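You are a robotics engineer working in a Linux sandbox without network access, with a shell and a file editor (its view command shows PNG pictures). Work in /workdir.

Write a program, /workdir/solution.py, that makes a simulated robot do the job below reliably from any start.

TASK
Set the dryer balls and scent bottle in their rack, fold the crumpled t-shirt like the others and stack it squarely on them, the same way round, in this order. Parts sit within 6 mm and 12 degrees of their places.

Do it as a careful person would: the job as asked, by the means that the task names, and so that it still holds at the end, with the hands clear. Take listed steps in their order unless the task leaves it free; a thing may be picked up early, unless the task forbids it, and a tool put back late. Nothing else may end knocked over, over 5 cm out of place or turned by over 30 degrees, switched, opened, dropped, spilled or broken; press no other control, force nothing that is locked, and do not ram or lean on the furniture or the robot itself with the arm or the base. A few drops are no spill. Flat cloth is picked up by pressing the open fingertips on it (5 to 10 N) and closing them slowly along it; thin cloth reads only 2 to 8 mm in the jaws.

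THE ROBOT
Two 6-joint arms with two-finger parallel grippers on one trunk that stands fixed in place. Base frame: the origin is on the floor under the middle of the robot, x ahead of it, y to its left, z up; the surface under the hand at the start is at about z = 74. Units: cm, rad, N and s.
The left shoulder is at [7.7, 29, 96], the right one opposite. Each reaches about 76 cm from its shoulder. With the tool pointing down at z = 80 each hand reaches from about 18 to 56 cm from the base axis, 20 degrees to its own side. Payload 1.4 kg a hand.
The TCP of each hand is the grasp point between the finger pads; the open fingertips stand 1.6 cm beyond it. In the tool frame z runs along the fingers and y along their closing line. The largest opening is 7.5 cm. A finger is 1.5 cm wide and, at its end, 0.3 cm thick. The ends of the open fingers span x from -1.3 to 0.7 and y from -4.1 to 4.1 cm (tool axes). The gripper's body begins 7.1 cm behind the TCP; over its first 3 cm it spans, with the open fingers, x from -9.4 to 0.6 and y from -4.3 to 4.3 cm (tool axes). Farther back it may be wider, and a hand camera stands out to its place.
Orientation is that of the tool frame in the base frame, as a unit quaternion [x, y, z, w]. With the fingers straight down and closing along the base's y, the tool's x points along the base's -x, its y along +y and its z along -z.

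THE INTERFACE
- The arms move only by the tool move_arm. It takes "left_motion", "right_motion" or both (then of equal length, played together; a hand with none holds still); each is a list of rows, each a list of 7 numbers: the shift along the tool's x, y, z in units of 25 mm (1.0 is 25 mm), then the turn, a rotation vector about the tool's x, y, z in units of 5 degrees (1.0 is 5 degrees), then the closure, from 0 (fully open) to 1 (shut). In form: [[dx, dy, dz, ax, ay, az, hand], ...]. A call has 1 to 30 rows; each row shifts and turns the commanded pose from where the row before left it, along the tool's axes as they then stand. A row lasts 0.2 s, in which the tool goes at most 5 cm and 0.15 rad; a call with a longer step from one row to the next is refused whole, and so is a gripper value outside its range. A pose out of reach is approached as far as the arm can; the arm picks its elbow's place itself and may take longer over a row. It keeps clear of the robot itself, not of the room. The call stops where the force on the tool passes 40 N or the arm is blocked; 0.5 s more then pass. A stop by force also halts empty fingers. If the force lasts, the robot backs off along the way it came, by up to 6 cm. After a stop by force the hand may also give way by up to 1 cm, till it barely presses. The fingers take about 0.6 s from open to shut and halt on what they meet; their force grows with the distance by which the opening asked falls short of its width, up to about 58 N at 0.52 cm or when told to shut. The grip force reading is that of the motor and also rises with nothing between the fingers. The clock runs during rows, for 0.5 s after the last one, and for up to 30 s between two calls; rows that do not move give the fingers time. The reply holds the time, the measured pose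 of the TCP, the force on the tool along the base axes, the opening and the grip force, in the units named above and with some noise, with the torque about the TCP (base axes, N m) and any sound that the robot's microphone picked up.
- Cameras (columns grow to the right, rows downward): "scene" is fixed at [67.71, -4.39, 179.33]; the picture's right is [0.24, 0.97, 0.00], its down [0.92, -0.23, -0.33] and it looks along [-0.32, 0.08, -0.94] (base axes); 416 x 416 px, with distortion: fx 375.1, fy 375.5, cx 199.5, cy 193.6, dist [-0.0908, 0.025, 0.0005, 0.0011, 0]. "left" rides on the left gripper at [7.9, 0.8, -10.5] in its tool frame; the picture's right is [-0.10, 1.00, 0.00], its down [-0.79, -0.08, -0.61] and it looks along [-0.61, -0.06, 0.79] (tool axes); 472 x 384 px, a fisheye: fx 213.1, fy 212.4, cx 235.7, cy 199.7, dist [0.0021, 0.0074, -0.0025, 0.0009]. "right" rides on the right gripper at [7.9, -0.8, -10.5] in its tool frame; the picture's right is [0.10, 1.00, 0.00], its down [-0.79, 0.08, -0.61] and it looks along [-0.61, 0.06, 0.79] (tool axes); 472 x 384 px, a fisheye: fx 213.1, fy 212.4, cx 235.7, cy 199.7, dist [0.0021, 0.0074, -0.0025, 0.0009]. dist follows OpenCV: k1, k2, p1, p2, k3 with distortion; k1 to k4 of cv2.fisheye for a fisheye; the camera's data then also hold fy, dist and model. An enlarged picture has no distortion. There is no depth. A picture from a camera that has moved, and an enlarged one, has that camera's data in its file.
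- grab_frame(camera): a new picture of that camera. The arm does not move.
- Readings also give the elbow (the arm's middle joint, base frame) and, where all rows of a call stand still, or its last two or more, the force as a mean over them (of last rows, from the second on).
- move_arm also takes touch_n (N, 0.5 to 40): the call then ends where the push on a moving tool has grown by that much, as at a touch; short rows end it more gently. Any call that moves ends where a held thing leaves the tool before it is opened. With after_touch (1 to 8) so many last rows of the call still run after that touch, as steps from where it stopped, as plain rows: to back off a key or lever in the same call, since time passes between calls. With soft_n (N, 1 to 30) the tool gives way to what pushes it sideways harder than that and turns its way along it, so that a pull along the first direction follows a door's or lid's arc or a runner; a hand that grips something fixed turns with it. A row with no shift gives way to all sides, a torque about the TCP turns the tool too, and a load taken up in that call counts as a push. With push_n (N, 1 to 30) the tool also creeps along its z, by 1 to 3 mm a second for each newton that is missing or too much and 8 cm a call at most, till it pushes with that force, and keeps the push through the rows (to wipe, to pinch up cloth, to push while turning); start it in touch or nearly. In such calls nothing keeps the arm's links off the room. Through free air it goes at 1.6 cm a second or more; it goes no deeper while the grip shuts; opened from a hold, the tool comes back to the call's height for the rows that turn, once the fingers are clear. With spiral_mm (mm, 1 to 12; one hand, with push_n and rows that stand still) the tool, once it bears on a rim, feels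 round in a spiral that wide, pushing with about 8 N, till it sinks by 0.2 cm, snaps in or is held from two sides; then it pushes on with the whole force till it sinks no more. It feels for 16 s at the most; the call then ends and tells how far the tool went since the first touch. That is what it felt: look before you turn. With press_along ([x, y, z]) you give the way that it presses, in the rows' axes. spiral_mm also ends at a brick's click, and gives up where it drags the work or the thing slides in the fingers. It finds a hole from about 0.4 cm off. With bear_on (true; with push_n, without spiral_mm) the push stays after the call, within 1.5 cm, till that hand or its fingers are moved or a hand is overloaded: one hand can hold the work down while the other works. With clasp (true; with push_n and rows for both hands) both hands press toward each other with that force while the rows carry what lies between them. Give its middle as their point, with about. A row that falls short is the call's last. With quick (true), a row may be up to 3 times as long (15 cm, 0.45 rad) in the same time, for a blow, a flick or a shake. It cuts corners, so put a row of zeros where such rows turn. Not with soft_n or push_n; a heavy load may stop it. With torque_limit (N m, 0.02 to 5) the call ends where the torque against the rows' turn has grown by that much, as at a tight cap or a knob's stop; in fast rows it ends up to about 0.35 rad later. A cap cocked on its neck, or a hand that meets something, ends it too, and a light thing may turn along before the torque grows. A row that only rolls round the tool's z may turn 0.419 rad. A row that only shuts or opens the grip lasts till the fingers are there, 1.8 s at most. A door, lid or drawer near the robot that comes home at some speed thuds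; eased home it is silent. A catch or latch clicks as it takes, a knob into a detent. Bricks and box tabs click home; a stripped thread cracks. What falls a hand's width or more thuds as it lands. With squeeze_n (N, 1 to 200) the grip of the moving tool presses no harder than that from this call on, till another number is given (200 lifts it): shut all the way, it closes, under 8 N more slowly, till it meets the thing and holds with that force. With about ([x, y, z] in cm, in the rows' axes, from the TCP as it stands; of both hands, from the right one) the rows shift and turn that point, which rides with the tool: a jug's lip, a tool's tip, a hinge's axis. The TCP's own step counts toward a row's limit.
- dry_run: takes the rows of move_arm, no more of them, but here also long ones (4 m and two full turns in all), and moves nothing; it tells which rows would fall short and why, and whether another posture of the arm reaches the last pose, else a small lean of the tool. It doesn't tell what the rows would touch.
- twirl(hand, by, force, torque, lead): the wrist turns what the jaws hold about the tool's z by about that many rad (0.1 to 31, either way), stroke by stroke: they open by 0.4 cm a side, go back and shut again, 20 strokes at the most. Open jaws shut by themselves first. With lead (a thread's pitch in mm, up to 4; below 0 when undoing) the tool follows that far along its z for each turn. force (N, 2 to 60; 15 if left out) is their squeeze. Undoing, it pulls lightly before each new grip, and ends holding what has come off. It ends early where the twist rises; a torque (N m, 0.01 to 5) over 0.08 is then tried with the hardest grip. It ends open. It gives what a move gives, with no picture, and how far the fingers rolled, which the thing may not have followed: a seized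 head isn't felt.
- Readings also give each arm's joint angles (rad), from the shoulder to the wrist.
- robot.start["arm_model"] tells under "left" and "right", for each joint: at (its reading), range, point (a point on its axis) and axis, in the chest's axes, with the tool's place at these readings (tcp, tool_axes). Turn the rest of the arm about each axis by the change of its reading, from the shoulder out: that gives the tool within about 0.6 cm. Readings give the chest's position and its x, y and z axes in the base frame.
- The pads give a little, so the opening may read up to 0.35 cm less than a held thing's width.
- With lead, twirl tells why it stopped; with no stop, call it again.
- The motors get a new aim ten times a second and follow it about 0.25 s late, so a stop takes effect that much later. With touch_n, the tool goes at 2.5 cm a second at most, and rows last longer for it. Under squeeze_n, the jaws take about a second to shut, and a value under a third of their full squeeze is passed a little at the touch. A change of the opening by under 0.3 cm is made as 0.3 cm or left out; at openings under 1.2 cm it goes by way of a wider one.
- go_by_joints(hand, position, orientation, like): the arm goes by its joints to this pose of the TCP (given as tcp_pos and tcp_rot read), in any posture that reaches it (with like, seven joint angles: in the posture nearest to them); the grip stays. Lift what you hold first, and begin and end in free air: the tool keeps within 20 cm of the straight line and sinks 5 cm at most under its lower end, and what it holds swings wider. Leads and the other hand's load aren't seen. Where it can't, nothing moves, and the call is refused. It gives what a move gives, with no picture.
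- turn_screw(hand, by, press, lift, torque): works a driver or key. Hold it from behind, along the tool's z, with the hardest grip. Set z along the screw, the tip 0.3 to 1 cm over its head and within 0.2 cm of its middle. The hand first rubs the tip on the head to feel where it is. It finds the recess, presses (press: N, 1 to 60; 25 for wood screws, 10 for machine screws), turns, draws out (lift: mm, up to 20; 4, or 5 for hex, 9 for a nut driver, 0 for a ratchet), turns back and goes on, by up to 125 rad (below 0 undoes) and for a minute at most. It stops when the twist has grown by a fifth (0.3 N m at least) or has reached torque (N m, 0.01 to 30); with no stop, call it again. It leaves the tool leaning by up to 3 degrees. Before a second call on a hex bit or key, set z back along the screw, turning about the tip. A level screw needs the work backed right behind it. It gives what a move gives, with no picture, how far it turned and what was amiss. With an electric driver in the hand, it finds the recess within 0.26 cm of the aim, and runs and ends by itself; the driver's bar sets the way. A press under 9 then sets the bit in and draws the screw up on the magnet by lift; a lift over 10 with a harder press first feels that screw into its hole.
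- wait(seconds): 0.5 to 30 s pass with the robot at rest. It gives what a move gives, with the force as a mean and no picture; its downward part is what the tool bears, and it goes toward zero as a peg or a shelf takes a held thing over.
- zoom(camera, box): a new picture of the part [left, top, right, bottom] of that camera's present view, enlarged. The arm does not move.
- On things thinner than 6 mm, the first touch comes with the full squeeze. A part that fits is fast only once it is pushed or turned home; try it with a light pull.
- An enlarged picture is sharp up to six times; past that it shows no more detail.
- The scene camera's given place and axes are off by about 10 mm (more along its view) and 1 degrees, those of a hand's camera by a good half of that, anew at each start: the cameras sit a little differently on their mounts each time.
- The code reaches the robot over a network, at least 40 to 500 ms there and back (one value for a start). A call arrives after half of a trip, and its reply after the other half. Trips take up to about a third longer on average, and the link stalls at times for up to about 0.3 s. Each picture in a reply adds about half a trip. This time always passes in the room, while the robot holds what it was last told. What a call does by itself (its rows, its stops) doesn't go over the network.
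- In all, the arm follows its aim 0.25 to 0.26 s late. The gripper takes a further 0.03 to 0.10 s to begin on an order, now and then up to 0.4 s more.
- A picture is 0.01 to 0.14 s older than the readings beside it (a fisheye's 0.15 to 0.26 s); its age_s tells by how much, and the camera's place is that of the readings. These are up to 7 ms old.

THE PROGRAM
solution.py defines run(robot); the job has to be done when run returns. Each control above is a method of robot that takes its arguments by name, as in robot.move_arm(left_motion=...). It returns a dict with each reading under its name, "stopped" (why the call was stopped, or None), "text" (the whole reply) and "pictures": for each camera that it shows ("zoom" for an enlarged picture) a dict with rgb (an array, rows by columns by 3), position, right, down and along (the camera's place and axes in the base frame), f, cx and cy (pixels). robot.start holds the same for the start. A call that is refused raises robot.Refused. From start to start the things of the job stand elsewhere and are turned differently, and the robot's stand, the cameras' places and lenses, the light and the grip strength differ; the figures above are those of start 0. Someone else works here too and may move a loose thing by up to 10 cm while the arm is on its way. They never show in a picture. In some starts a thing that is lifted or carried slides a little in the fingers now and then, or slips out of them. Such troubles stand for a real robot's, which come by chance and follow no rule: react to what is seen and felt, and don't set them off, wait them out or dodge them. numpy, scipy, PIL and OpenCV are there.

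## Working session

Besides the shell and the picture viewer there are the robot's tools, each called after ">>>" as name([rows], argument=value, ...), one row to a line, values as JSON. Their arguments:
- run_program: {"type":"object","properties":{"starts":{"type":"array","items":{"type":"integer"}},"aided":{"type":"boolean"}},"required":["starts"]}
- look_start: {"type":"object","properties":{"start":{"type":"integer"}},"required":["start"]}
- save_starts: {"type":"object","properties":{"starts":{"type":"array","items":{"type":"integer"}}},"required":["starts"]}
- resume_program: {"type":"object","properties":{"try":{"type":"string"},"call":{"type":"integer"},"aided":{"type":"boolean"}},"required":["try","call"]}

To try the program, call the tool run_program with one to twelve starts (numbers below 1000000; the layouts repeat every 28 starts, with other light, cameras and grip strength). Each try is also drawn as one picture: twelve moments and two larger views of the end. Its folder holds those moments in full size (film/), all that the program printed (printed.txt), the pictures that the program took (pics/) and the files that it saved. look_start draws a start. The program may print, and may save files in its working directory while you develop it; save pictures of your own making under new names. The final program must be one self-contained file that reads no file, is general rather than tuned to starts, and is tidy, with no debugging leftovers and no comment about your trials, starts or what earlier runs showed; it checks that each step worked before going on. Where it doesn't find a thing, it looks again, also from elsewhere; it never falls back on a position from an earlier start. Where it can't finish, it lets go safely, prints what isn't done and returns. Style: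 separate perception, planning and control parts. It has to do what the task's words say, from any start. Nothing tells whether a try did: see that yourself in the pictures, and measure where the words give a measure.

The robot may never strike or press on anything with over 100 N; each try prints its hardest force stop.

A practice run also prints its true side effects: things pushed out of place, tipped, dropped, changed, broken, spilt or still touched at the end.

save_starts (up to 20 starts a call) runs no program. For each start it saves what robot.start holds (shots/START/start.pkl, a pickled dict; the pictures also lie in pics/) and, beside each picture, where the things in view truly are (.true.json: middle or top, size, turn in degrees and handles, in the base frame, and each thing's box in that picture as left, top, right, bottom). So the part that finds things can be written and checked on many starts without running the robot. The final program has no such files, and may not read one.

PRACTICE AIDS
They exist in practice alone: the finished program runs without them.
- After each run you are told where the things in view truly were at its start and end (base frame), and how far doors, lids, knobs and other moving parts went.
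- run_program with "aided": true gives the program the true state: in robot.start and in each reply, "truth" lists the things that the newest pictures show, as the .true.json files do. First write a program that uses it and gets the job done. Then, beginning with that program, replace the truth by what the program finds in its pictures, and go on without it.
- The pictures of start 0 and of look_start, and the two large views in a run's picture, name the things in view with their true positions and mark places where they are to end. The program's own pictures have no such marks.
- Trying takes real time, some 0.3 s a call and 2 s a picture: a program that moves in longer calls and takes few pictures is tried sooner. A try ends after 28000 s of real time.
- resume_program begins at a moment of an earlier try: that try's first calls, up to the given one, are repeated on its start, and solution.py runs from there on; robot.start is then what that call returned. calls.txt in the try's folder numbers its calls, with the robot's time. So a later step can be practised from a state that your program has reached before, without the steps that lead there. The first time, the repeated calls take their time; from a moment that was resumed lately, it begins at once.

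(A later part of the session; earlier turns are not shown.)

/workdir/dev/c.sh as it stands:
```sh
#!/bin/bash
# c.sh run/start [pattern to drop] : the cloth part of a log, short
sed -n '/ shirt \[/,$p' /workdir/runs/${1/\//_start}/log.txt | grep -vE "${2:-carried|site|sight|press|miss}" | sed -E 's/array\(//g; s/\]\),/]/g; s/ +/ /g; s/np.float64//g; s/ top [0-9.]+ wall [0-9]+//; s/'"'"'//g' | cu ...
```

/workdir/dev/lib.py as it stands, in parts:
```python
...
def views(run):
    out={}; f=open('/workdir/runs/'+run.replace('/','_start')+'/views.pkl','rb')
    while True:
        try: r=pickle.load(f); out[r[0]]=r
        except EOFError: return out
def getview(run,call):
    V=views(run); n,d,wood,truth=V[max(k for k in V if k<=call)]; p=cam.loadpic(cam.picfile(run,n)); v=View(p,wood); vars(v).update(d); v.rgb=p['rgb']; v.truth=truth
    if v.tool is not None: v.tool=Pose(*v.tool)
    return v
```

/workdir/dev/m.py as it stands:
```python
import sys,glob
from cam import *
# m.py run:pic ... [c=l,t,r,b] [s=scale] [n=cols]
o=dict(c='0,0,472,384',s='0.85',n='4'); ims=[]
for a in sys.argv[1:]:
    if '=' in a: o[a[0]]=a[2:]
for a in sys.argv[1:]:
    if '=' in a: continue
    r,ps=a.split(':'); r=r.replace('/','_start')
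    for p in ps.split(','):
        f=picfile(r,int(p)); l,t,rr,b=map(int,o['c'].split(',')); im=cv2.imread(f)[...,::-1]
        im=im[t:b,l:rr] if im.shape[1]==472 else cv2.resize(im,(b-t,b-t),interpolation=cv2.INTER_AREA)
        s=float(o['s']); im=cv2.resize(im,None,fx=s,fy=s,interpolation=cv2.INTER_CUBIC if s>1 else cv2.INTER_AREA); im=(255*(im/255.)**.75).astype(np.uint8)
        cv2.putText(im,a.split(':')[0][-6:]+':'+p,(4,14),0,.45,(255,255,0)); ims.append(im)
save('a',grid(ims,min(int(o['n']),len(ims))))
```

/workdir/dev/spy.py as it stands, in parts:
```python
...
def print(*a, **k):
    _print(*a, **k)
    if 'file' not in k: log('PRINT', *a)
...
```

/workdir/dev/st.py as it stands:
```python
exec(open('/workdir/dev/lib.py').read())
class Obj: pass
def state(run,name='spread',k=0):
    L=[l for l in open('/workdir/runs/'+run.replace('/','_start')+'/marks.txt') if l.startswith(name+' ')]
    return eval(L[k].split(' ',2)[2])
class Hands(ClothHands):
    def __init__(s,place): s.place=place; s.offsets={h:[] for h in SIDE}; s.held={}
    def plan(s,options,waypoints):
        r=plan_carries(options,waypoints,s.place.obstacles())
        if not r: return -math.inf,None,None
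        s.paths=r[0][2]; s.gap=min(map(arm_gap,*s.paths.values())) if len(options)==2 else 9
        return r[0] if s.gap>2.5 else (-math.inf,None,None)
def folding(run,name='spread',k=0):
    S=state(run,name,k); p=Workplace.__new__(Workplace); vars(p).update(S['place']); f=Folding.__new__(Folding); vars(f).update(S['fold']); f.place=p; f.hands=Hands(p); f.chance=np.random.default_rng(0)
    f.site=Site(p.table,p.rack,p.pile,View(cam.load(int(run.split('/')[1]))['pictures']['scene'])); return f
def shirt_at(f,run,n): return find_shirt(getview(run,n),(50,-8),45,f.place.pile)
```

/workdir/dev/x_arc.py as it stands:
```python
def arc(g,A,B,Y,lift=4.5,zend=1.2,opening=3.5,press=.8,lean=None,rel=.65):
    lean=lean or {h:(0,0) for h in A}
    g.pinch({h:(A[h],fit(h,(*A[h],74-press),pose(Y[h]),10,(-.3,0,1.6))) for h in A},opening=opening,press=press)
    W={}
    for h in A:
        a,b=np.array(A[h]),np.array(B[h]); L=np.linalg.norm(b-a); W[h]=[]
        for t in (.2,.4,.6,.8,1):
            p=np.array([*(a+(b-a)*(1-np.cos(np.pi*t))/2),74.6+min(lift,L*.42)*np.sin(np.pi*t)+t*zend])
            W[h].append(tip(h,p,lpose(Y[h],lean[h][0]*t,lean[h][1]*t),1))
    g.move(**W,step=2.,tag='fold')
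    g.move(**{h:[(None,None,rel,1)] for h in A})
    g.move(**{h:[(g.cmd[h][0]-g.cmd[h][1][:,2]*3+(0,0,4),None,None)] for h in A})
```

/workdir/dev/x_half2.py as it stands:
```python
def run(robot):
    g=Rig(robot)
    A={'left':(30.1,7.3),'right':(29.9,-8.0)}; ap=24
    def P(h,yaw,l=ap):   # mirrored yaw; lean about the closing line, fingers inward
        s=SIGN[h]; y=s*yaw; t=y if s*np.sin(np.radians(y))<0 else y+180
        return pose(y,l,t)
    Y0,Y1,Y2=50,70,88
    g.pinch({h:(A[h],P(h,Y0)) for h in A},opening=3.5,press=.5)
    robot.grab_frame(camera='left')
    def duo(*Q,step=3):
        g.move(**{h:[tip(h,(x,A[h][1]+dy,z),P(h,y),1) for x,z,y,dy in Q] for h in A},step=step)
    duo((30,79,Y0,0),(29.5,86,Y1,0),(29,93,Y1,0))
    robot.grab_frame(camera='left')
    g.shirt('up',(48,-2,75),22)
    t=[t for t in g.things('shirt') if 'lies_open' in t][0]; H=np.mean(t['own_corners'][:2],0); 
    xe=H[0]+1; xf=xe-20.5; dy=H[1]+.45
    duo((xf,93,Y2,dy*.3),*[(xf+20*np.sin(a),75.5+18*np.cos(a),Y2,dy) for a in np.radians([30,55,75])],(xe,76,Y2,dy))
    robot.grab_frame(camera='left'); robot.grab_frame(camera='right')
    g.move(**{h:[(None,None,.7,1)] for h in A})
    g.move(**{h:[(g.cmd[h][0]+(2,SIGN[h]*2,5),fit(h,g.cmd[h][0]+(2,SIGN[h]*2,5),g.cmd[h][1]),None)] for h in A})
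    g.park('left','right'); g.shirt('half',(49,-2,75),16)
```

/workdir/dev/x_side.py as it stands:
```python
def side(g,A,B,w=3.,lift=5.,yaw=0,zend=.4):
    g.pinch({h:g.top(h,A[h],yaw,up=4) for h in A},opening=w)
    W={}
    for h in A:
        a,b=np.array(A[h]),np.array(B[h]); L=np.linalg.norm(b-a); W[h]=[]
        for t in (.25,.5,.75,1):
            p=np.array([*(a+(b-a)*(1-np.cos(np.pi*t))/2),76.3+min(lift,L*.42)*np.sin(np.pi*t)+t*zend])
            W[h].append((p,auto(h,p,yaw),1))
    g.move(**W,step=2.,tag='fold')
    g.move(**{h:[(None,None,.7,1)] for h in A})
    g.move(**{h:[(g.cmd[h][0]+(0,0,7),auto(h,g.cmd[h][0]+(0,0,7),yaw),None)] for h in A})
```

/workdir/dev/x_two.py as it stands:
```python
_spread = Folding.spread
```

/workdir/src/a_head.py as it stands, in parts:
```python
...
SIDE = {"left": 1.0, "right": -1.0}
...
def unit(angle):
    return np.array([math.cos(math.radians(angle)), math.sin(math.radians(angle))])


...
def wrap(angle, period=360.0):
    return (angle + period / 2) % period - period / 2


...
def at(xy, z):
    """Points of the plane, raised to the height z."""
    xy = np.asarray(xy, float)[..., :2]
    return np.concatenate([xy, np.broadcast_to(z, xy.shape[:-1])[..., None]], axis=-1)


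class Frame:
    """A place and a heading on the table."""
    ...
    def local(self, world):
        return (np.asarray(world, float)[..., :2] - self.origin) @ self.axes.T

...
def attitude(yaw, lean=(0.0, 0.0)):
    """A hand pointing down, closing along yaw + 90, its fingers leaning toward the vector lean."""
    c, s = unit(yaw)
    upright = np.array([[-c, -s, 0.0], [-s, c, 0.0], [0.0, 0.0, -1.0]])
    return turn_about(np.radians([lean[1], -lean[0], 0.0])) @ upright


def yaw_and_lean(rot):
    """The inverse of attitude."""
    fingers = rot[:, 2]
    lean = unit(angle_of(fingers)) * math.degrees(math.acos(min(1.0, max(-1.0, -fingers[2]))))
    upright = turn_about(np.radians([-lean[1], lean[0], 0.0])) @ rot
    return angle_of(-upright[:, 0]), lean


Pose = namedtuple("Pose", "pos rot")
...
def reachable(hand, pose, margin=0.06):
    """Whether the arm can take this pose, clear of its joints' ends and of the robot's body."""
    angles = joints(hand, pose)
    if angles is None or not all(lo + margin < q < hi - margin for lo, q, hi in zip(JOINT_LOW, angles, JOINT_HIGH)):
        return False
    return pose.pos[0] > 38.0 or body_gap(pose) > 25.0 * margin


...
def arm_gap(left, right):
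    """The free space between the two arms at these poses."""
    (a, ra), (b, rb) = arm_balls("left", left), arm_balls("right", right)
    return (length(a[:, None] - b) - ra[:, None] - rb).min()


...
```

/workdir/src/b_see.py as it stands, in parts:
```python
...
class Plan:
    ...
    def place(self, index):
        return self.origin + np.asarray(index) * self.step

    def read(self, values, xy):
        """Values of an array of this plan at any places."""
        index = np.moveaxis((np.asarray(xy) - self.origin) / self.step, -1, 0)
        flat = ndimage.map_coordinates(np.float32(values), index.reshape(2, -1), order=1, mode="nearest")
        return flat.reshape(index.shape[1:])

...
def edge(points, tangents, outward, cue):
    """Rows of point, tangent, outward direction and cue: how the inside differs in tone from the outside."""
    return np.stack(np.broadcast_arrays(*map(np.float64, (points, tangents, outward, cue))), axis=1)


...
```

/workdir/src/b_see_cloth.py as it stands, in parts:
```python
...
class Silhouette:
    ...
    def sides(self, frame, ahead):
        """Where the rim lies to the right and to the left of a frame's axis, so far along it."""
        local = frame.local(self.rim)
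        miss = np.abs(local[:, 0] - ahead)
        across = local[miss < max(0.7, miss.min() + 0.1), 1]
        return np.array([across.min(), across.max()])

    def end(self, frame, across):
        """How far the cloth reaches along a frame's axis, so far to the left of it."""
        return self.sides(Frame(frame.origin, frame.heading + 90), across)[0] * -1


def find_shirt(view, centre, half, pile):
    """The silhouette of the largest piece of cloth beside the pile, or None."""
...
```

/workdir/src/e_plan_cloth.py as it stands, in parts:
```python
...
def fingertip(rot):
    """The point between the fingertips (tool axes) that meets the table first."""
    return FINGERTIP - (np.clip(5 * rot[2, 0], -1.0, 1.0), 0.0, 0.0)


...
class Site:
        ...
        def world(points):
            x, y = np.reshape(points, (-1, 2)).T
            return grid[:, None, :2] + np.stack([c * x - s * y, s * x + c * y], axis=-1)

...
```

```bash
cd /workdir/dev; cat > t30.py <<'E'
exec(open('st.py').read())
for org,hd in (((28.4,-5.6),6.5),((27,0),0),((28,-24),12),((31,-35),22)):
    fr=Frame(org,hd); print(org,hd)
    def P(hand,tilt,turn,grip=7.3):
        side=SIDE[hand]; spot=at(fr.world((1.7,side*grip)),74); outward=hd+180-10*side; yaw=outward+90*side+turn*side*-1
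        rot=attitude(yaw,tilt*unit(yaw)-5*unit(outward-turn*side)); return Pose(spot-rot@fingertip(rot),rot)
    for turn in (0,-10,10,20):
        print(' turn',turn,int(wrap(yaw_and_lean(P('left',0,turn).rot)[0])),' '.join('%d/%d:%.1f%s'%(a,b,arm_gap(P('left',a,turn),P('right',b,turn)),''.join('' if reachable(h,P(h,t,turn)) else h[0].upper() for h,t in (('left',a),('right',b)))) for a,b in ((44,0),(0,44),(24,24),(31,31),(38,38),(38,12),(12,38),(38,24),(24,38))))
E
python t30.py; cd ..; for s in 6 18 4 23; do echo "=== $s"; sed -n '/   half/,$p' runs/052_start$s/log.txt | sed -E 's/array\(//g; s/\]\),/]/g; s/ +/ /g; s/np.float64//g; s/ top [0-9.]+ wall [0-9]+//; s/'"'"'//g' | grep -vE "sight|miss" | cut -c1-200 | head -15; done
```

```text
(28.4, -5.6) 6.5
 turn 0 -93 44/0:5.0 0/44:5.0 24/24:4.0 31/31:7.1 38/38:10.3 38/12:4.7 12/38:4.7 38/24:7.1 24/38:7.1
 turn -10 -83 44/0:5.1 0/44:5.1 24/24:4.1 31/31:7.3 38/38:10.4 38/12:4.8 12/38:4.8 38/24:7.3 24/38:7.3
 turn 10 -103 44/0:5.2 0/44:5.2 24/24:3.8 31/31:6.8 38/38:9.9 38/12:4.7 12/38:4.7 38/24:6.9 24/38:6.9
 turn 20 -113 44/0:5.6 0/44:5.6 24/24:3.9 31/31:6.7 38/38:9.5 38/12:4.9 12/38:4.9 38/24:6.8 24/38:6.8
(27, 0) 0
 turn 0 -100 44/0:5.0 0/44:5.0 24/24:4.0 31/31:7.1 38/38:10.3 38/12:4.7 12/38:4.7 38/24:7.1 24/38:7.1
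 turn -10 -90 44/0:5.1 0/44:5.1 24/24:4.1 31/31:7.3 38/38:10.4 38/12:4.8 12/38:4.8 38/24:7.3 24/38:7.3
 turn 10 -109 44/0:5.2 0/44:5.2 24/24:3.8 31/31:6.8 38/38:9.9 38/12:4.7 12/38:4.7 38/24:6.9 24/38:6.9
 turn 20 -120 44/0:5.6 0/44:5.6 24/24:3.9 31/31:6.7 38/38:9.5 38/12:4.9 12/38:4.9 38/24:6.8 24/38:6.8
(28, -24) 12
 turn 0 -87 44/0:5.0 0/44:5.0LR 24/24:4.0R 31/31:7.1R 38/38:10.3R 38/12:4.7 12/38:4.7R 38/24:7.1R 24/38:7.1R
 turn -10 -78 44/0:5.1L 0/44:5.1LR 24/24:4.1 31/31:7.3R 38/38:10.4R 38/12:4.8 12/38:4.8R 38/24:7.3 24/38:7.3R
 turn 10 -98 44/0:5.2R 0/44:5.2LR 24/24:3.8R 31/31:6.8R 38/38:9.9R 38/12:4.7R 12/38:4.7R 38/24:6.9R 24/38:6.9R
 turn 20 -108 44/0:5.6R 0/44:5.6LR 24/24:3.9R 31/31:6.7R 38/38:9.5R 38/12:4.9R 12/38:4.9R 38/24:6.8R 24/38:6.8R
(31, -35) 22
 turn 0 -78 44/0:5.0R 0/44:5.0LR 24/24:4.0LR 31/31:7.1LR 38/38:10.3R 38/12:4.7R 12/38:4.7LR 38/24:7.1R 24/38:7.1LR
 turn -10 -68 44/0:5.1R 0/44:5.1LR 24/24:4.1LR 31/31:7.3LR 38/38:10.4R 38/12:4.8R 12/38:4.8LR 38/24:7.3R 24/38:7.3LR
 turn 10 -87 44/0:5.2R 0/44:5.2LR 24/24:3.8LR 31/31:6.8LR 38/38:9.9R 38/12:4.7R 12/38:4.7LR 38/24:6.9R 24/38:6.9LR
 turn 20 -98 44/0:5.6R 0/44:5.6LR 24/24:3.9LR 31/31:6.7LR 38/38:9.5R 38/12:4.9R 12/38:4.9LR 38/24:6.8R 24/38:6.8LR
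=== 6
330 583.1 half [ 29. -23.8] 8.8 strip 43.0 {left: [ 29.6, -16.3, 74. ] right: [ 32.1, -30.7, 74. ])}
335 598.5 pinch {left: ([ 29.6, -16.3] 278, 44, 0.4), right: ([ 32.1, -30.7] 108, 0, 0.9)}
342 608.3 press 0 {left: lag 4.1 F 13, right: lag 1.4 F 22}
348 615.9 press 0 {left: lag 1.6 F 7}
355 624.5 press 1 {left: lag 1.7 F 9}
357 627.6 shut [0.14, 0.23]
358 630.3 carried {left: ([ 0.2, 0.3, -0.7] 0.12), right: ([ 0. , 0. , -0.6] 0.22)}
359 630.3 hem 30.6 aside -0.7 TRUE c [ 39.4 -20.9 79.4] open 0.45 neck [ 27.3 -23.6 91.8]
359 630.3 PRINT Folding the shirt in half: the left arm cannot carry the shirt there.
365 644.1 strip [ 29.1 -23.9] [ 11.8 11.8 -9.2 -10.6 -11.9 -11.4 2.7 6.7] [12.6 12.6 14.7 16.7 18.5 18.9 8.3 7.2] TRUE c [ 49.1 -14.8 75.1] open 0.37 neck [58.7 -6.3 74.9]
366 644.1 half [ 29.1 -24. ] 18.2 strip 33.1 {left: [ 38.6, -13.1, 74. ] right: [ 42.6, -27.2, 74. ])}
371 658.2 pinch {left: ([ 38.6, -13.1] 278, 44, 0.4), right: ([ 42.6, -27.2] 118, 0, 0.9)}
378 668.4 press 0 {left: lag 3.6 F 13, right: lag 1.9 F 12}
381 672.5 shut [0.4, 0.56]
382 675.7 carried {left: ([ 0.5, -0.1, -1. ] 0.37), right: ([-0.2, 0.5, -0.6] 0.54)}
=== 18
499 709.9 half [ 28.5 -22.4] 11.8 strip 42.2 {left: [ 29.3, -14.8, 74. ] right: [ 31.3, -29.3, 74. ])}
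503 719.4 PRINT Folding the shirt in half: the shirt does not lie where it did.
506 726.7 strip [ 28.5 -22.5] [ -8.7 -8.9 -8.9 -9.3 -9.5 -10.5 -10.8 -9.9] [ 9.7 9.8 9.8 10.1 10.4 10.5 9.9 9.3] TRUE c [ 48.8 -17.4 75. ] open 0.52 neck [ 30.2 -22.1 74.2]
507 726.7 half [ 28.5 -22.4] 11.5 strip 42.1 {left: [ 29.4, -14.8, 74. ] right: [ 31.2, -29.3, 74. ])}
512 739.6 pinch {left: ([ 29.4, -14.8] 271, 44, 0.4), right: ([ 31.2, -29.3] 111, 0, 0.9)}
519 747.8 press 1 {left: lag 2.2 F 13, right: lag 2.7 F 37}
522 754.8 shut [0.21, 0.0]
523 757.2 !! STOP stopped in row 3 (right hand): the held thing left the tool; the commanded pose is now the measured one {right: [ 30.8, -27.1, 80. ])}
523 757.2 PRINT Folding the shirt in half: the arm was stopped in row 3 (right hand): the held thing left the tool.
529 766.1 strip [ 28.1 -23.2] [ -8. -8.2 -8.3 -8.9 -9.1 -10.2 -10.7 -10. ] [10.1 10.5 10.6 11. 11.4 10.8 10.2 9.5] TRUE c [ 48.3 -17.3 74.9] open 0.53 neck [ 29.6 -22.5 74.2]
530 766.1 half [ 28.1 -23.1] 12.8 strip 42.6 {left: [ 29.3, -15.4, 74. ] right: [ 31.1, -29.9, 74. ])}
534 775.2 PRINT Folding the shirt in half: the shirt does not lie where it did.
534 775.2 PRINT Not done: folding the shirt in half did not work
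=== 4
330 492.6 half [27. -0.7] 2.7 strip 44.1 {left: [28.4, 6.7, 74. ] right: [28.9, -7.9, 74. ])}
335 505.5 pinch {left: ([28.4, 6.7] 262, 0, 0.9), right: ([28.9, -7.9] 102, 44, 0.4)}
341 512.6 press 0 {left: lag 1.6 F 16, right: lag 1.4 F 17}
349 519.7 press 2 {left: lag 1.5 F 13}
351 521.4 !! STOP stopped in row 1 (right hand): the force on the tool passed its limit at 40 N (the readings are from after the stop); the commanded pose is now the measured one {left: [28.7, 7.7, 75
351 521.4 shut [0.41, 0.68]
352 523.6 carried {left: ([ 0.3, -0. , -0.6] 0.13), right: ([-0.1, 0.1, -0.6] 0.2)}
353 523.6 hem 30.7 aside -2.4 TRUE c [38.3 -1.7 79.1] open 0.40 neck [26.6 -1. 92.5]
355 528.5 carried {left: ([ 0.5, -0.5, 0.3] 0.13), right: ([-0.2, 0.6, -0.1] 0.2)}
361 546.5 pile [ 48.9 -39.6] 15.9 match 0.83 1.00 TRUE-seen [0.3 0.1] 0.1
365 551.3 direction 31
365 551.3 pinch {right: ([ 39.9, -11.4] -42, 0, 0.9)}
370 560.3 press 0 {right: lag 2.3 F 11}
378 567.9 press 1 {right: lag 1.4 F 5}
380 570.4 shut [0.31]
=== 23
395 674.1 half [28.3 3.1] -12.2 strip 43.6 {left: [32.4, 9.7, 74. ] right: [27.8, -4.2, 74. ])}
400 688.6 pinch {left: ([32.4, 9.7] 257, 31, 0.5), right: ([27.8, -4.2] 87, 24, 0.7)}
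406 696.5 press 0 {left: lag 1.3 F 14, right: lag 2.6 F 22}
414 704.8 press 0 {right: lag 1.1 F 7}
416 708.2 shut [0.32, 0.2]
417 710.5 carried {left: ([ 0.1, 0.1, -0.7] 0.32), right: ([ 0.2, -0. , -0.7] 0.19)}
418 710.5 hem 31.6 aside 1.2 TRUE c [39.4 2.9 79.6] open 0.40 neck [27. -1.8 92. ]
420 716.3 carried {left: ([ 0.5, -0.1, 0.3] 0.32), right: ([-0.1, 0.3, 0.5] 0.19)}
425 728.6 pile [ 50.7 -43.8] 357.3 match 0.91 1.00 TRUE-seen [-0.1 0.7] 4.7
428 732.9 direction 30
428 732.9 pinch {right: ([41.7, -5.3] -63, 0, 0.9)}
435 744.9 press 1 {right: lag 2.0 F 8}
444 754.1 press 2 {right: lag 2.0 F 7}
446 757.4 shut [0.71]
449 766.5 carried {right: ([ 0.2, -0.1, -0.2] 0.66)}
```

```bash
cd /workdir; grep -hE "package|direction|end TRUE|carried" runs/052_start4/log.txt | tail -4 | cut -c1-330;  grep -hE "package|direction|end TRUE|carried" runs/052_start23/log.txt | tail -4 | cut -c1-330; cd dev; python - <<'E'
exec(open('lib.py').read())
for r in ('052/4','052/23'):
    V=views(r); print(r,[(k,'F' if V[k][1]['fisheye'] else 'S') for k in sorted(V)][-12:])
E
```

```text
365 551.3 package [47.9 -2.7] 8.5 miss 0.9 3.0 [-10.8 -10.6] [10.7 12.4] TRUE c [47.  -1.8 75.6] open 0.28 neck [56.2 -0.2 77.1] top 79.2 wall 1295
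365 551.3    direction 31
382 577.5    carried {'right': (array([-0.1, -0.1, -0.2]), 0.27)}
387 582.6 end TRUE c [ 46.  -37.6  79. ] open 0.30 neck [ 56.1 -32.7  78.9] top 82.0 wall 1440 ON PILE centre [-2.1  3.1] neck [9.  4.7] corners [-10.4  -6.4   9.9  -5.5   8.5  11.7 -11.4  12.2] hem [ 8.5  9.   8.3 -1.5]
428 732.9 package [52.3 -0.1] -12.8 miss 0.7 2.1 [-11.  -10.5] [11.9 12. ] TRUE c [50.8  0.8 75.6] open 0.28 neck [62.  -5.6 74.2] top 78.7 wall 1856
428 732.9    direction 30
449 766.5    carried {'right': (array([ 0.2, -0.1, -0.2]), 0.66)}
454 772.3 end TRUE c [ 47.4 -41.9  79.2] open 0.30 neck [ 59.8 -45.   79.4] top 82.2 wall 2007 ON PILE centre [-3.2  1.3] neck [ 9.1 -2.2] corners [ -9.1  -8.9  11.8  -3.4   2.4  15.2 -13.2   7.9] hem [-0.6  0.9  8.1 -3. ]
052/4 [(338, 'F'), (342, 'F'), (343, 'F'), (350, 'F'), (353, 'S'), (361, 'F'), (364, 'S'), (365, 'S'), (367, 'F'), (371, 'F'), (379, 'F'), (387, 'F')]
052/23 [(403, 'F'), (407, 'F'), (408, 'F'), (415, 'F'), (418, 'S'), (425, 'F'), (427, 'S'), (428, 'S'), (430, 'F'), (436, 'F'), (445, 'F'), (454, 'F')]
```

```bash
cd /workdir/dev; python - <<'E'
exec(open('lib.py').read())
for r in ('052/4','052/23'):
    V=views(r); print(r,[k for k in sorted(V) if not V[k][1]['fisheye']][-22:])
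E
python m.py 052/4:330,353,365,387 052/23:395,418,428,454 s=1
```

```text
052/4 [256, 257, 258, 269, 272, 276, 277, 287, 289, 294, 295, 305, 308, 312, 313, 322, 324, 328, 329, 353, 364, 365]
052/23 [323, 324, 325, 326, 335, 337, 341, 342, 353, 356, 360, 361, 370, 372, 376, 377, 386, 390, 391, 418, 427, 428]
```

View /workdir/view/a.png

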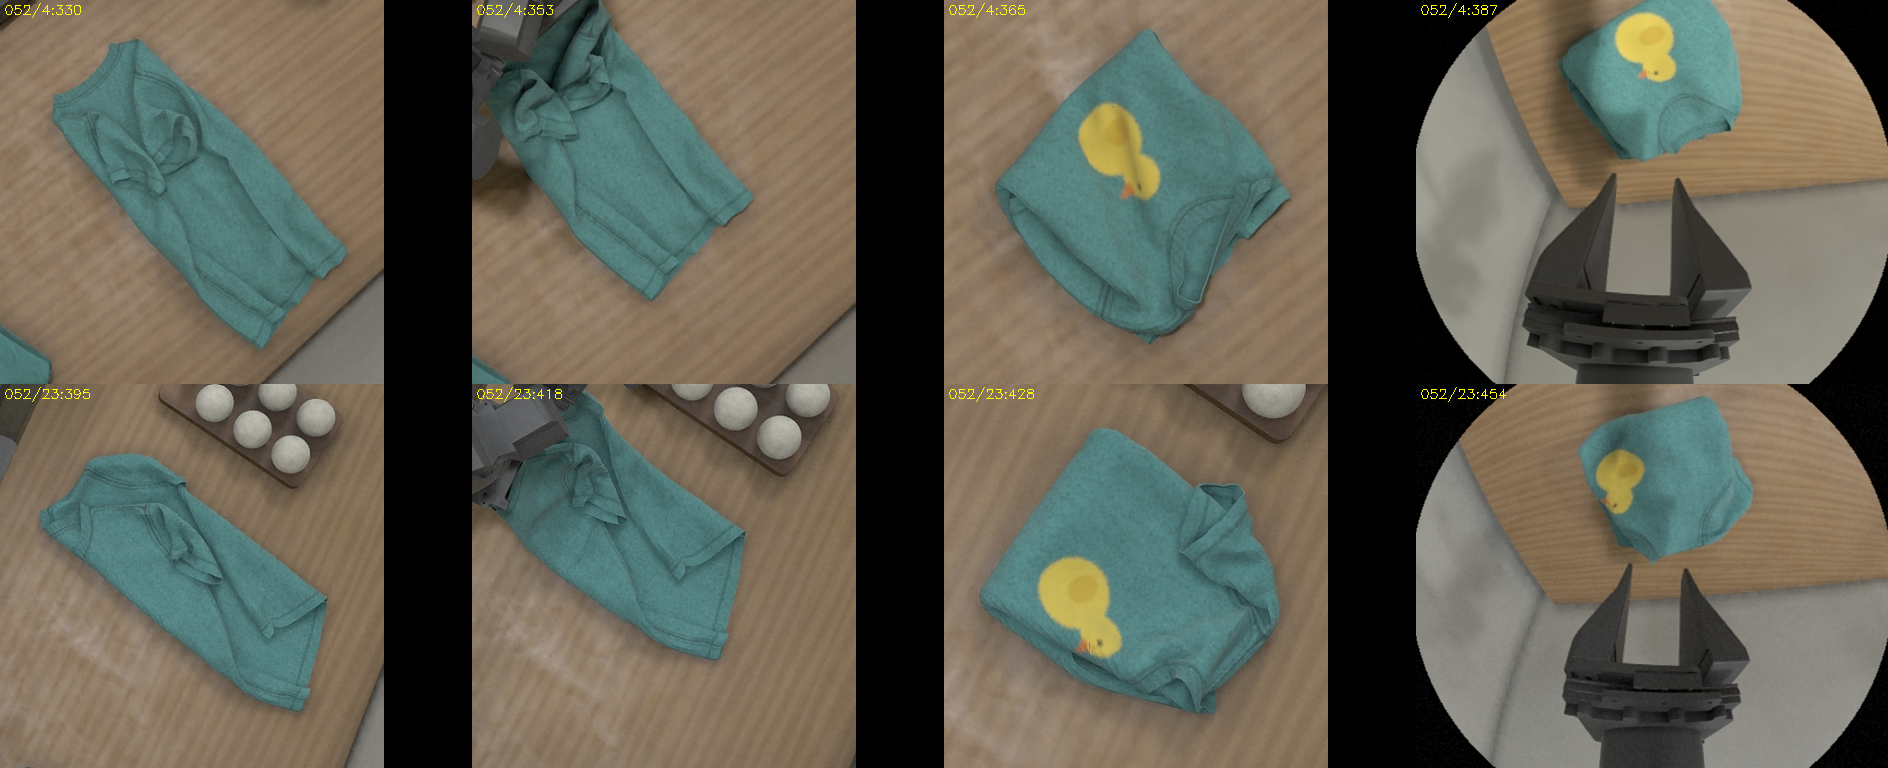

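```bash
cd /workdir; dev/c.sh 052/4 'carried|site|sight|press|miss|shut|dry|pinch' 220 | sed -n '/flat/,$p' | cut -c1-220; grep -E "sight|miss" runs/052_start4/log.txt | tail -12 | sed -E 's/ +/ /g'; cd dev; python - <<'E'
exec(open('st.py').read())
f=folding('052/4','half'); fr=Frame((27,-.7),2.7)
for n in (329,353,365):
    v=getview('052/4',n); sh=find_shirt(v,fr.world((22,0)),26,f.place.pile)
    print(n,*np.array([sh.sides(fr,a) for a in (5,9,13,18,21,23,25,27,29,34,39,42)]).T,[round(sh.end(fr,a),1) for a in (-6,0,6)])
    t=[t for t in v.truth if 'lies_open' in t][0]; print(fr.local(np.array(t['own_corners'])).round(1).tolist())
print(t.keys())
E
```

```text
256 392.1 flat? hem [44.4 43.6 43.4 44. 44.5] sides [16.1 16.1 16.2 15.7 15.6 15.6 14.4 14.7] area 1338
258 392.1 strip [26.5 -1.3] [-14.1 -16.2 -17.2 -18.1 -15.9 -16.3 -15.9 -14.7] [14.9 16.9 19.1 18.5 16.1 16.1 15.7 15.4] TRUE c [48.1 0.3 74.7] open 0.83 neck [28.6 -1.4 74.2]
269 410.1 crease 9.1 held [41.4 6.1] [42] [10.3]
272 412.1 crease 9.1 held [41.4 4.1] [] []
277 419.4 strip [26.8 -0.6] [-15.1 -16.6 -17.6 -18.4 -16.1 -16.4 -15.9 -14.7] [14.3 16.6 18.5 18.9 11.9 9.9 9.3 8.9] TRUE c [48.6 -0.2 74.8] open 0.76 neck [29. -0.9 74.2]
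278 421.2 !! STOP stopped in row 3 (right hand): the arm was blocked; the commanded pose is now the measured one {right: [ 20.8, -56.4, 96. ])}
287 434.9 crease -9.3 held [41. -6.8] [] []
289 435.9 crease -9.3 held [41. -5.3] [] []
295 444.6 strip [26.9 -0.7] [-15.7 -16.5 -17.2 -17.2 -13.1 -11.9 -10.8 -10. ] [14. 16.8 18.6 18.8 11.8 9.9 9.3 9. ] TRUE c [48.8 0.1 74.8] open 0.70 neck [29. -0.9 74.2]
305 460.2 crease 9.6 held [15.9 2.1] [20] [10.1]
308 462.1 crease 9.6 held [15.9 1.3] [20] [9.9]
313 469.2 strip [26.9 -0.8] [-15.2 -16.5 -17. -17.3 -13. -11.8 -10.7 -10.1] [ 9. 9.1 9.3 9.9 10.2 10. 9.4 9.1] TRUE c [48.9 -1.4 74.9] open 0.61 neck [29.1 -0.9 74.2]
322 483.2 crease -9.8 held [14.6 -4.7] [] []
324 484.2 crease -9.8 held [14.6 -3.2] [20] [-9.]
329 492.6 strip [27. -0.7] [ -8.4 -8.9 -9.1 -9.4 -9.9 -9.7 -10. -10. ] [ 8.9 8.9 9.2 9.9 10.1 9.9 9.3 9. ] TRUE c [48.8 0.2 74.9] open 0.51 neck [29.1 -1. 74.2]
330 492.6 half [27. -0.7] 2.7 strip 44.1 {left: [28.4, 6.7, 74. ] right: [28.9, -7.9, 74. ])}
351 521.4 !! STOP stopped in row 1 (right hand): the force on the tool passed its limit at 40 N (the readings are from after the stop); the commanded pose is now the measured one {left: [28.7, 7.7, 75.3] right: [29.7, -7
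353 523.6 hem 30.7 aside -2.4 TRUE c [38.3 -1.7 79.1] open 0.40 neck [26.6 -1. 92.5]
361 546.5 pile [ 48.9 -39.6] 15.9 match 0.83 1.00 TRUE-seen [0.3 0.1] 0.1
365 551.3 direction 31
387 582.6 end TRUE c [ 46. -37.6 79. ] open 0.30 neck [ 56.1 -32.7 78.9] ON PILE centre [-2.1 3.1] neck [9. 4.7] corners [-10.4 -6.4 9.9 -5.5 8.5 11.7 -11.4 12.2] hem [ 8.5 9. 8.3 -1.5]
388 586.3 PRINT Done.
319 477.9 miss right [ 0.1 -0.1 -0. ] 1.00 z 74.2
333 502.1 sight left [58.7 7.9] guess [-2.3 0.2 -0. ] offset [-4.2 2.2 -0.5] 1.00
334 502.1 sight right [59.3 -6.3] guess [0.1 0.7 0. ] offset [0.6 0.9 0.3] 0.93
337 508.2 sight left [28.4 6.7] guess [-1.1 0.2 -0. ] offset [-0. 0.5 -0.6] 0.97
338 508.2 sight right [28.9 -7.9] guess [0.7 0.9 0. ] offset [0.6 0.9 0.2] 0.97
342 512.6 miss left [ 0.9 0.7 -0. ] 1.00 z 73.8
343 512.6 miss right [ 0.2 -0.3 -0. ] 1.00 z 74.2
350 519.7 miss left [-0.2 0.7 -0. ] 1.00 z 73.8
365 551.3 package [47.9 -2.7] 8.5 miss 0.9 3.0 [-10.8 -10.6] [10.7 12.4] TRUE c [47. -1.8 75.6] open 0.28 neck [56.2 -0.2 77.1] top 79.2 wall 1295
367 556.5 sight right [ 39.9 -11.4] guess [ 0.8 0.8 -0. ] offset [1. 0.2 0. ] 1.00
371 560.3 miss right [-1.1 0.1 0. ] 1.00 z 74.7
379 567.9 miss right [-0.6 0.3 -0. ] 1.00 z 74.9
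329 [-8.53 -8.79 -8.98 -9.21 -9.6  -9.7  -9.67 -9.59 -9.48 -9.72 -9.68 -9.22] [ 8.91  9.01  9.45  9.99 10.19 10.33 10.26 10.16 10.07  9.58  9.35  9.44] [np.float64(44.4), np.float64(43.8), np.float64(44.0)]
[[42.9, 4.9], [42.8, -4.7], [14.4, -6.7], [16.4, 1.2]]
353 [-10.84 -11.81 -11.75 -12.48 -12.5  -12.22 -12.05 -11.84 -11.45 -10.47 -10.47 -10.47] [8.72 8.78 8.34 8.1  7.46 7.37 7.27 7.18 7.21 6.61 6.61 6.61] [np.float64(30.6), np.float64(30.4), np.float64(30.9)]
[[30.3, 2.7], [29.8, -7.3], [6.9, -7.8], [5.7, 0.1]]
365 [ -1.69  -1.69 -12.73 -13.47 -13.59 -13.43 -13.25 -12.77 -11.9   -8.49  -8.49  -8.49] [ 0.57  0.57  8.34  8.1   8.65  8.62  8.51  8.18  7.58 -6.46 -6.46 -6.46] [np.float64(31.8), np.float64(30.5), np.float64(30.6)]
[[30.3, 2.7], [29.9, -7.2], [14.6, -11.8], [14.0, 2.6]]
dict_keys(['name', 'centre', 'corners', 'top_z', 'own_corners', 'lies_open', 'neck'])
```

```bash
cd /workdir; ls -la --time-style=+%d.%H:%M dev/x_arc.py dev/x_half2.py dev/x_half3.py dev/x_strip.py dev/x_side.py dev/x_two.py; cat dev/x_half3.py | head -50; ls runs | sed 's/_start.*//' | sort | uniq -c | tail -22 | tr '\n' ' '; grep -H "package" runs/04[5-9]*/log.txt runs/05*/log.txt | sed -E 's/runs.//; s/.log.txt:[0-9 .]+//; s/ +/ /g' | cut -c1-120
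```

```text
-rw-r--r-- 1 agent agent  702 25.16:47 dev/x_arc.py
-rw-r--r-- 1 agent agent 1172 25.16:55 dev/x_half2.py
-rw-r--r-- 1 agent agent 1283 25.17:08 dev/x_half3.py
-rw-r--r-- 1 agent agent  558 25.16:05 dev/x_side.py
-rw-r--r-- 1 agent agent 1553 25.16:59 dev/x_strip.py
-rw-r--r-- 1 agent agent   25 25.19:14 dev/x_two.py
def run(robot):
    g=Rig(robot)
    A={'left':(32.3,4.2),'right':(33.6,-10.4)}; ap=24
    def P(h,yaw,l=ap):   # mirrored yaw; lean about the closing line, fingers inward
        s=SIGN[h]; y=s*yaw; t=y if s*np.sin(np.radians(y))<0 else y+180
        return pose(y,l,t)
    Y0,Y1,Y2=70,75,88
    g.pinch({h:(A[h],P(h,Y0)) for h in A},opening=3.5,press=1.0)
    robot.grab_frame(camera='left')
    if min(g.r[h+'_opening'] for h in A)<.08: return
    for h in A: A[h]=(A[h][0],A[h][1]-SIGN[h]*.9)
    def duo(*Q,step=3):
        g.move(**{h:[tip(h,(x,A[h][1]+dy,z),P(h,y),1) for x,z,y,dy in Q] for h in A},step=step)
    duo((32.5,79,Y0,0),(31,86,Y1,0),(30,93,Y1,0))
    robot.grab_frame(camera='left')
    g.shirt('up',(48,-2,75),22)
    t=[t for t in g.things('shirt') if 'lies_open' in t][0]; H=np.mean(t['own_corners'][:2],0); 
    xe=H[0]+1; xf=xe-20.5; dy=0
    duo((xf,93,Y1,dy*.3),*[(xf+20*np.sin(a),75.5+18*np.cos(a),Y1+10*np.sin(a),dy) for a in np.radians([30,55,75])],(xe,76,Y2,dy))
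    robot.grab_frame(camera='left'); robot.grab_frame(camera='right')
    g.move(**{h:[(None,None,.7,1)] for h in A})
    g.move(**{h:[(g.cmd[h][0]+(2,SIGN[h]*2,5),fit(h,g.cmd[h][0]+(2,SIGN[h]*2,5),g.cmd[h][1]),None)] for h in A})
    g.park('left','right'); g.shirt('half',(49,-2,75),16)
      1 031       1 032       1 033       1 034       8 035       2 036       8 037       6 038       4 039       1 040       4 041       4 042       6 043       8 044       2 045       1 046       1 047       6 048       8 049       6 050       6 051      12 052 048_start0package [53.4 -4.5] 12.5 miss 0.5 2.2 [-11.1 -9.9] [11.4 11.2] TRUE c [53.7 -4.5 75.5] open 0.27 neck [59.8 -4
050_start0package [48.8 -5.5] 4.1 miss 0.5 1.9 [-11.2 -10.8] [11.8 10. ] TRUE c [48.6 -6.2 75.6] open 0.27 neck [60.7 -4
050_start11package [ 50. -13.2] 14.5 miss 1.2 5.3 [-11.2 -10.1] [11. 14.5] TRUE c [ 48.4 -12.6 75.5] open 0.31 neck [ 57
050_start14package [52.7 -2.3] 361.5 miss 1.0 3.9 [-12.7 -10.2] [13. 13.4] TRUE c [51.5 -0.6 75.4] open 0.30 neck [63.9 
050_start2package [ 47.6 -12.3] 17.4 miss 0.9 3.6 [-11.4 -10.8] [11. 13.2] TRUE c [ 46.6 -11. 75.6] open 0.29 neck [ 58.
052_start23package [52.3 -0.1] -12.8 miss 0.7 2.1 [-11. -10.5] [11.9 12. ] TRUE c [50.8 0.8 75.6] open 0.28 neck [62. -5
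052_start4package [47.9 -2.7] 8.5 miss 0.9 3.0 [-10.8 -10.6] [10.7 12.4] TRUE c [47. -1.8 75.6] open 0.28 neck [56.2 -0.
052_start6package [ 43.6 -15.3] 18.3 miss 1.4 3.7 [-10.6 -13.7] [10. 14.8] TRUE c [ 43.9 -13.2 75.6] open 0.26 neck [38.
052_start6package [ 43.6 -15.2] 18.3 miss 1.4 3.7 [-10.7 -13.7] [10. 14.7] TRUE c [ 43.9 -13.2 75.5] open 0.26 neck [38.
052_start6package [ 43.5 -15.4] 18.6 miss 1.4 3.7 [-10.7 -13.6] [10. 14.8] TRUE c [ 43.8 -13.4 75.5] open 0.26 neck [38.
```

```bash
cd /workdir/dev; A=""; for r in 048/0 050/0 050/11 050/14 050/2; do f=../runs/${r/\//_start}/log.txt; h=$(grep -B1 "   half" $f | tail -2 | head -1 | awk '{print $1}'); m=$(grep "   hem" $f | tail -1| awk '{print $1}'); p=$(grep package $f | tail -1 | awk '{print $1}'); A1="$A1 $r:$h"; A2="$A2 $r:$m"; A3="$A3 $r:$p"; grep -B1 "   half" $f | tail -2 | head -1 | sed -E 's/ +/ /g' | cut -c1-140; grep "   hem" $f | tail -1| cut -c1-40; done; python m.py $A1 $A2 $A3 n=5 s=0.9 c=0,0,384,384
```

```text
270 418.6    hem [32.2 32.1 31.9] [-9.9 
272 417.5    hem [30.6 30.7 30.6] [-9.1 
357 548.2    hem [31.7 31.2 32.4] [-10.6
285 456.0    hem [32.  32.4 32.2] [-9.2 
421 530.9    hem [29.9 30.6 31. ] [-9.7 Traceback (most recent call last):
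  File "/workdir/dev/m.py", line 11, in <module>
    f=picfile(r,int(p)); l,t,rr,b=map(int,o['c'].split(',')); im=cv2.imread(f)[...,::-1]
                ~~~^^^
ValueError: invalid literal for int() with base 10: ''
```

```bash
cd /workdir/dev; for r in 048/0 050/0 050/11 050/14 050/2; do f=../runs/${r/\//_start}/log.txt; h=$(grep "^half" ../runs/${r/\//_start}/marks.txt | tail -1 | awk '{print $2}'); m=$(grep "   hem" $f | tail -1| awk '{print $1}'); p=$(grep package $f | tail -1 | awk '{print $1}'); h=$(grep " strip " $f | tail -1 | awk '{print $1}'); B1="$B1 $r:$h"; B2="$B2 $r:$m"; B3="$B3 $r:$p"; grep " strip " $f | tail -1 | sed -E 's/ +/ /g' | cut -c1-140; done; python m.py $B1 $B2 $B3 n=5 s=0.9 c=0,0,384,384
```

```text
257 400.6 strip [[-7. -7.4 -7.6 -8.2 -8.6 -8.9 -9.3 -9.7]
251 387.1 strip [-9. -9.7 -9.8 -9.8 -9.9 -9.7 -9.5 -9. ] [8. 8.4 8.7 9.3 9.8 9.8 9.5 9.1] TRUE c [49. -5.5 74.8] open 0.53 neck [29.5 -7.8 7
336 521.8 strip [-10. -10.1 -10.2 -10.3 -10.4 -11.1 -11.4 -11. ] [9. 9.1 9.1 8.7 9. 9.2 9.1 8.8] TRUE c [ 48. -11.3 74.9] open 0.52 neck [ 2
273 435.9 strip [ -8.6 -8.7 -9.4 -9.8 -10. -10.5 -10.6 -10.6] [ 8.4 8.6 8.8 9. 9.2 9.5 10. 9.6] TRUE c [50.1 -0.2 74.9] open 0.53 neck [30.2
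399 506.0 strip [-8.4 -8.9 -8.7 -8.8 -9.1 -9.5 -9.7 -9. ] [10. 11.1 11.3 11.9 12.5 11.9 11. 10.4] TRUE c [ 47.8 -11.4 74.9] open 0.55 neck [
```

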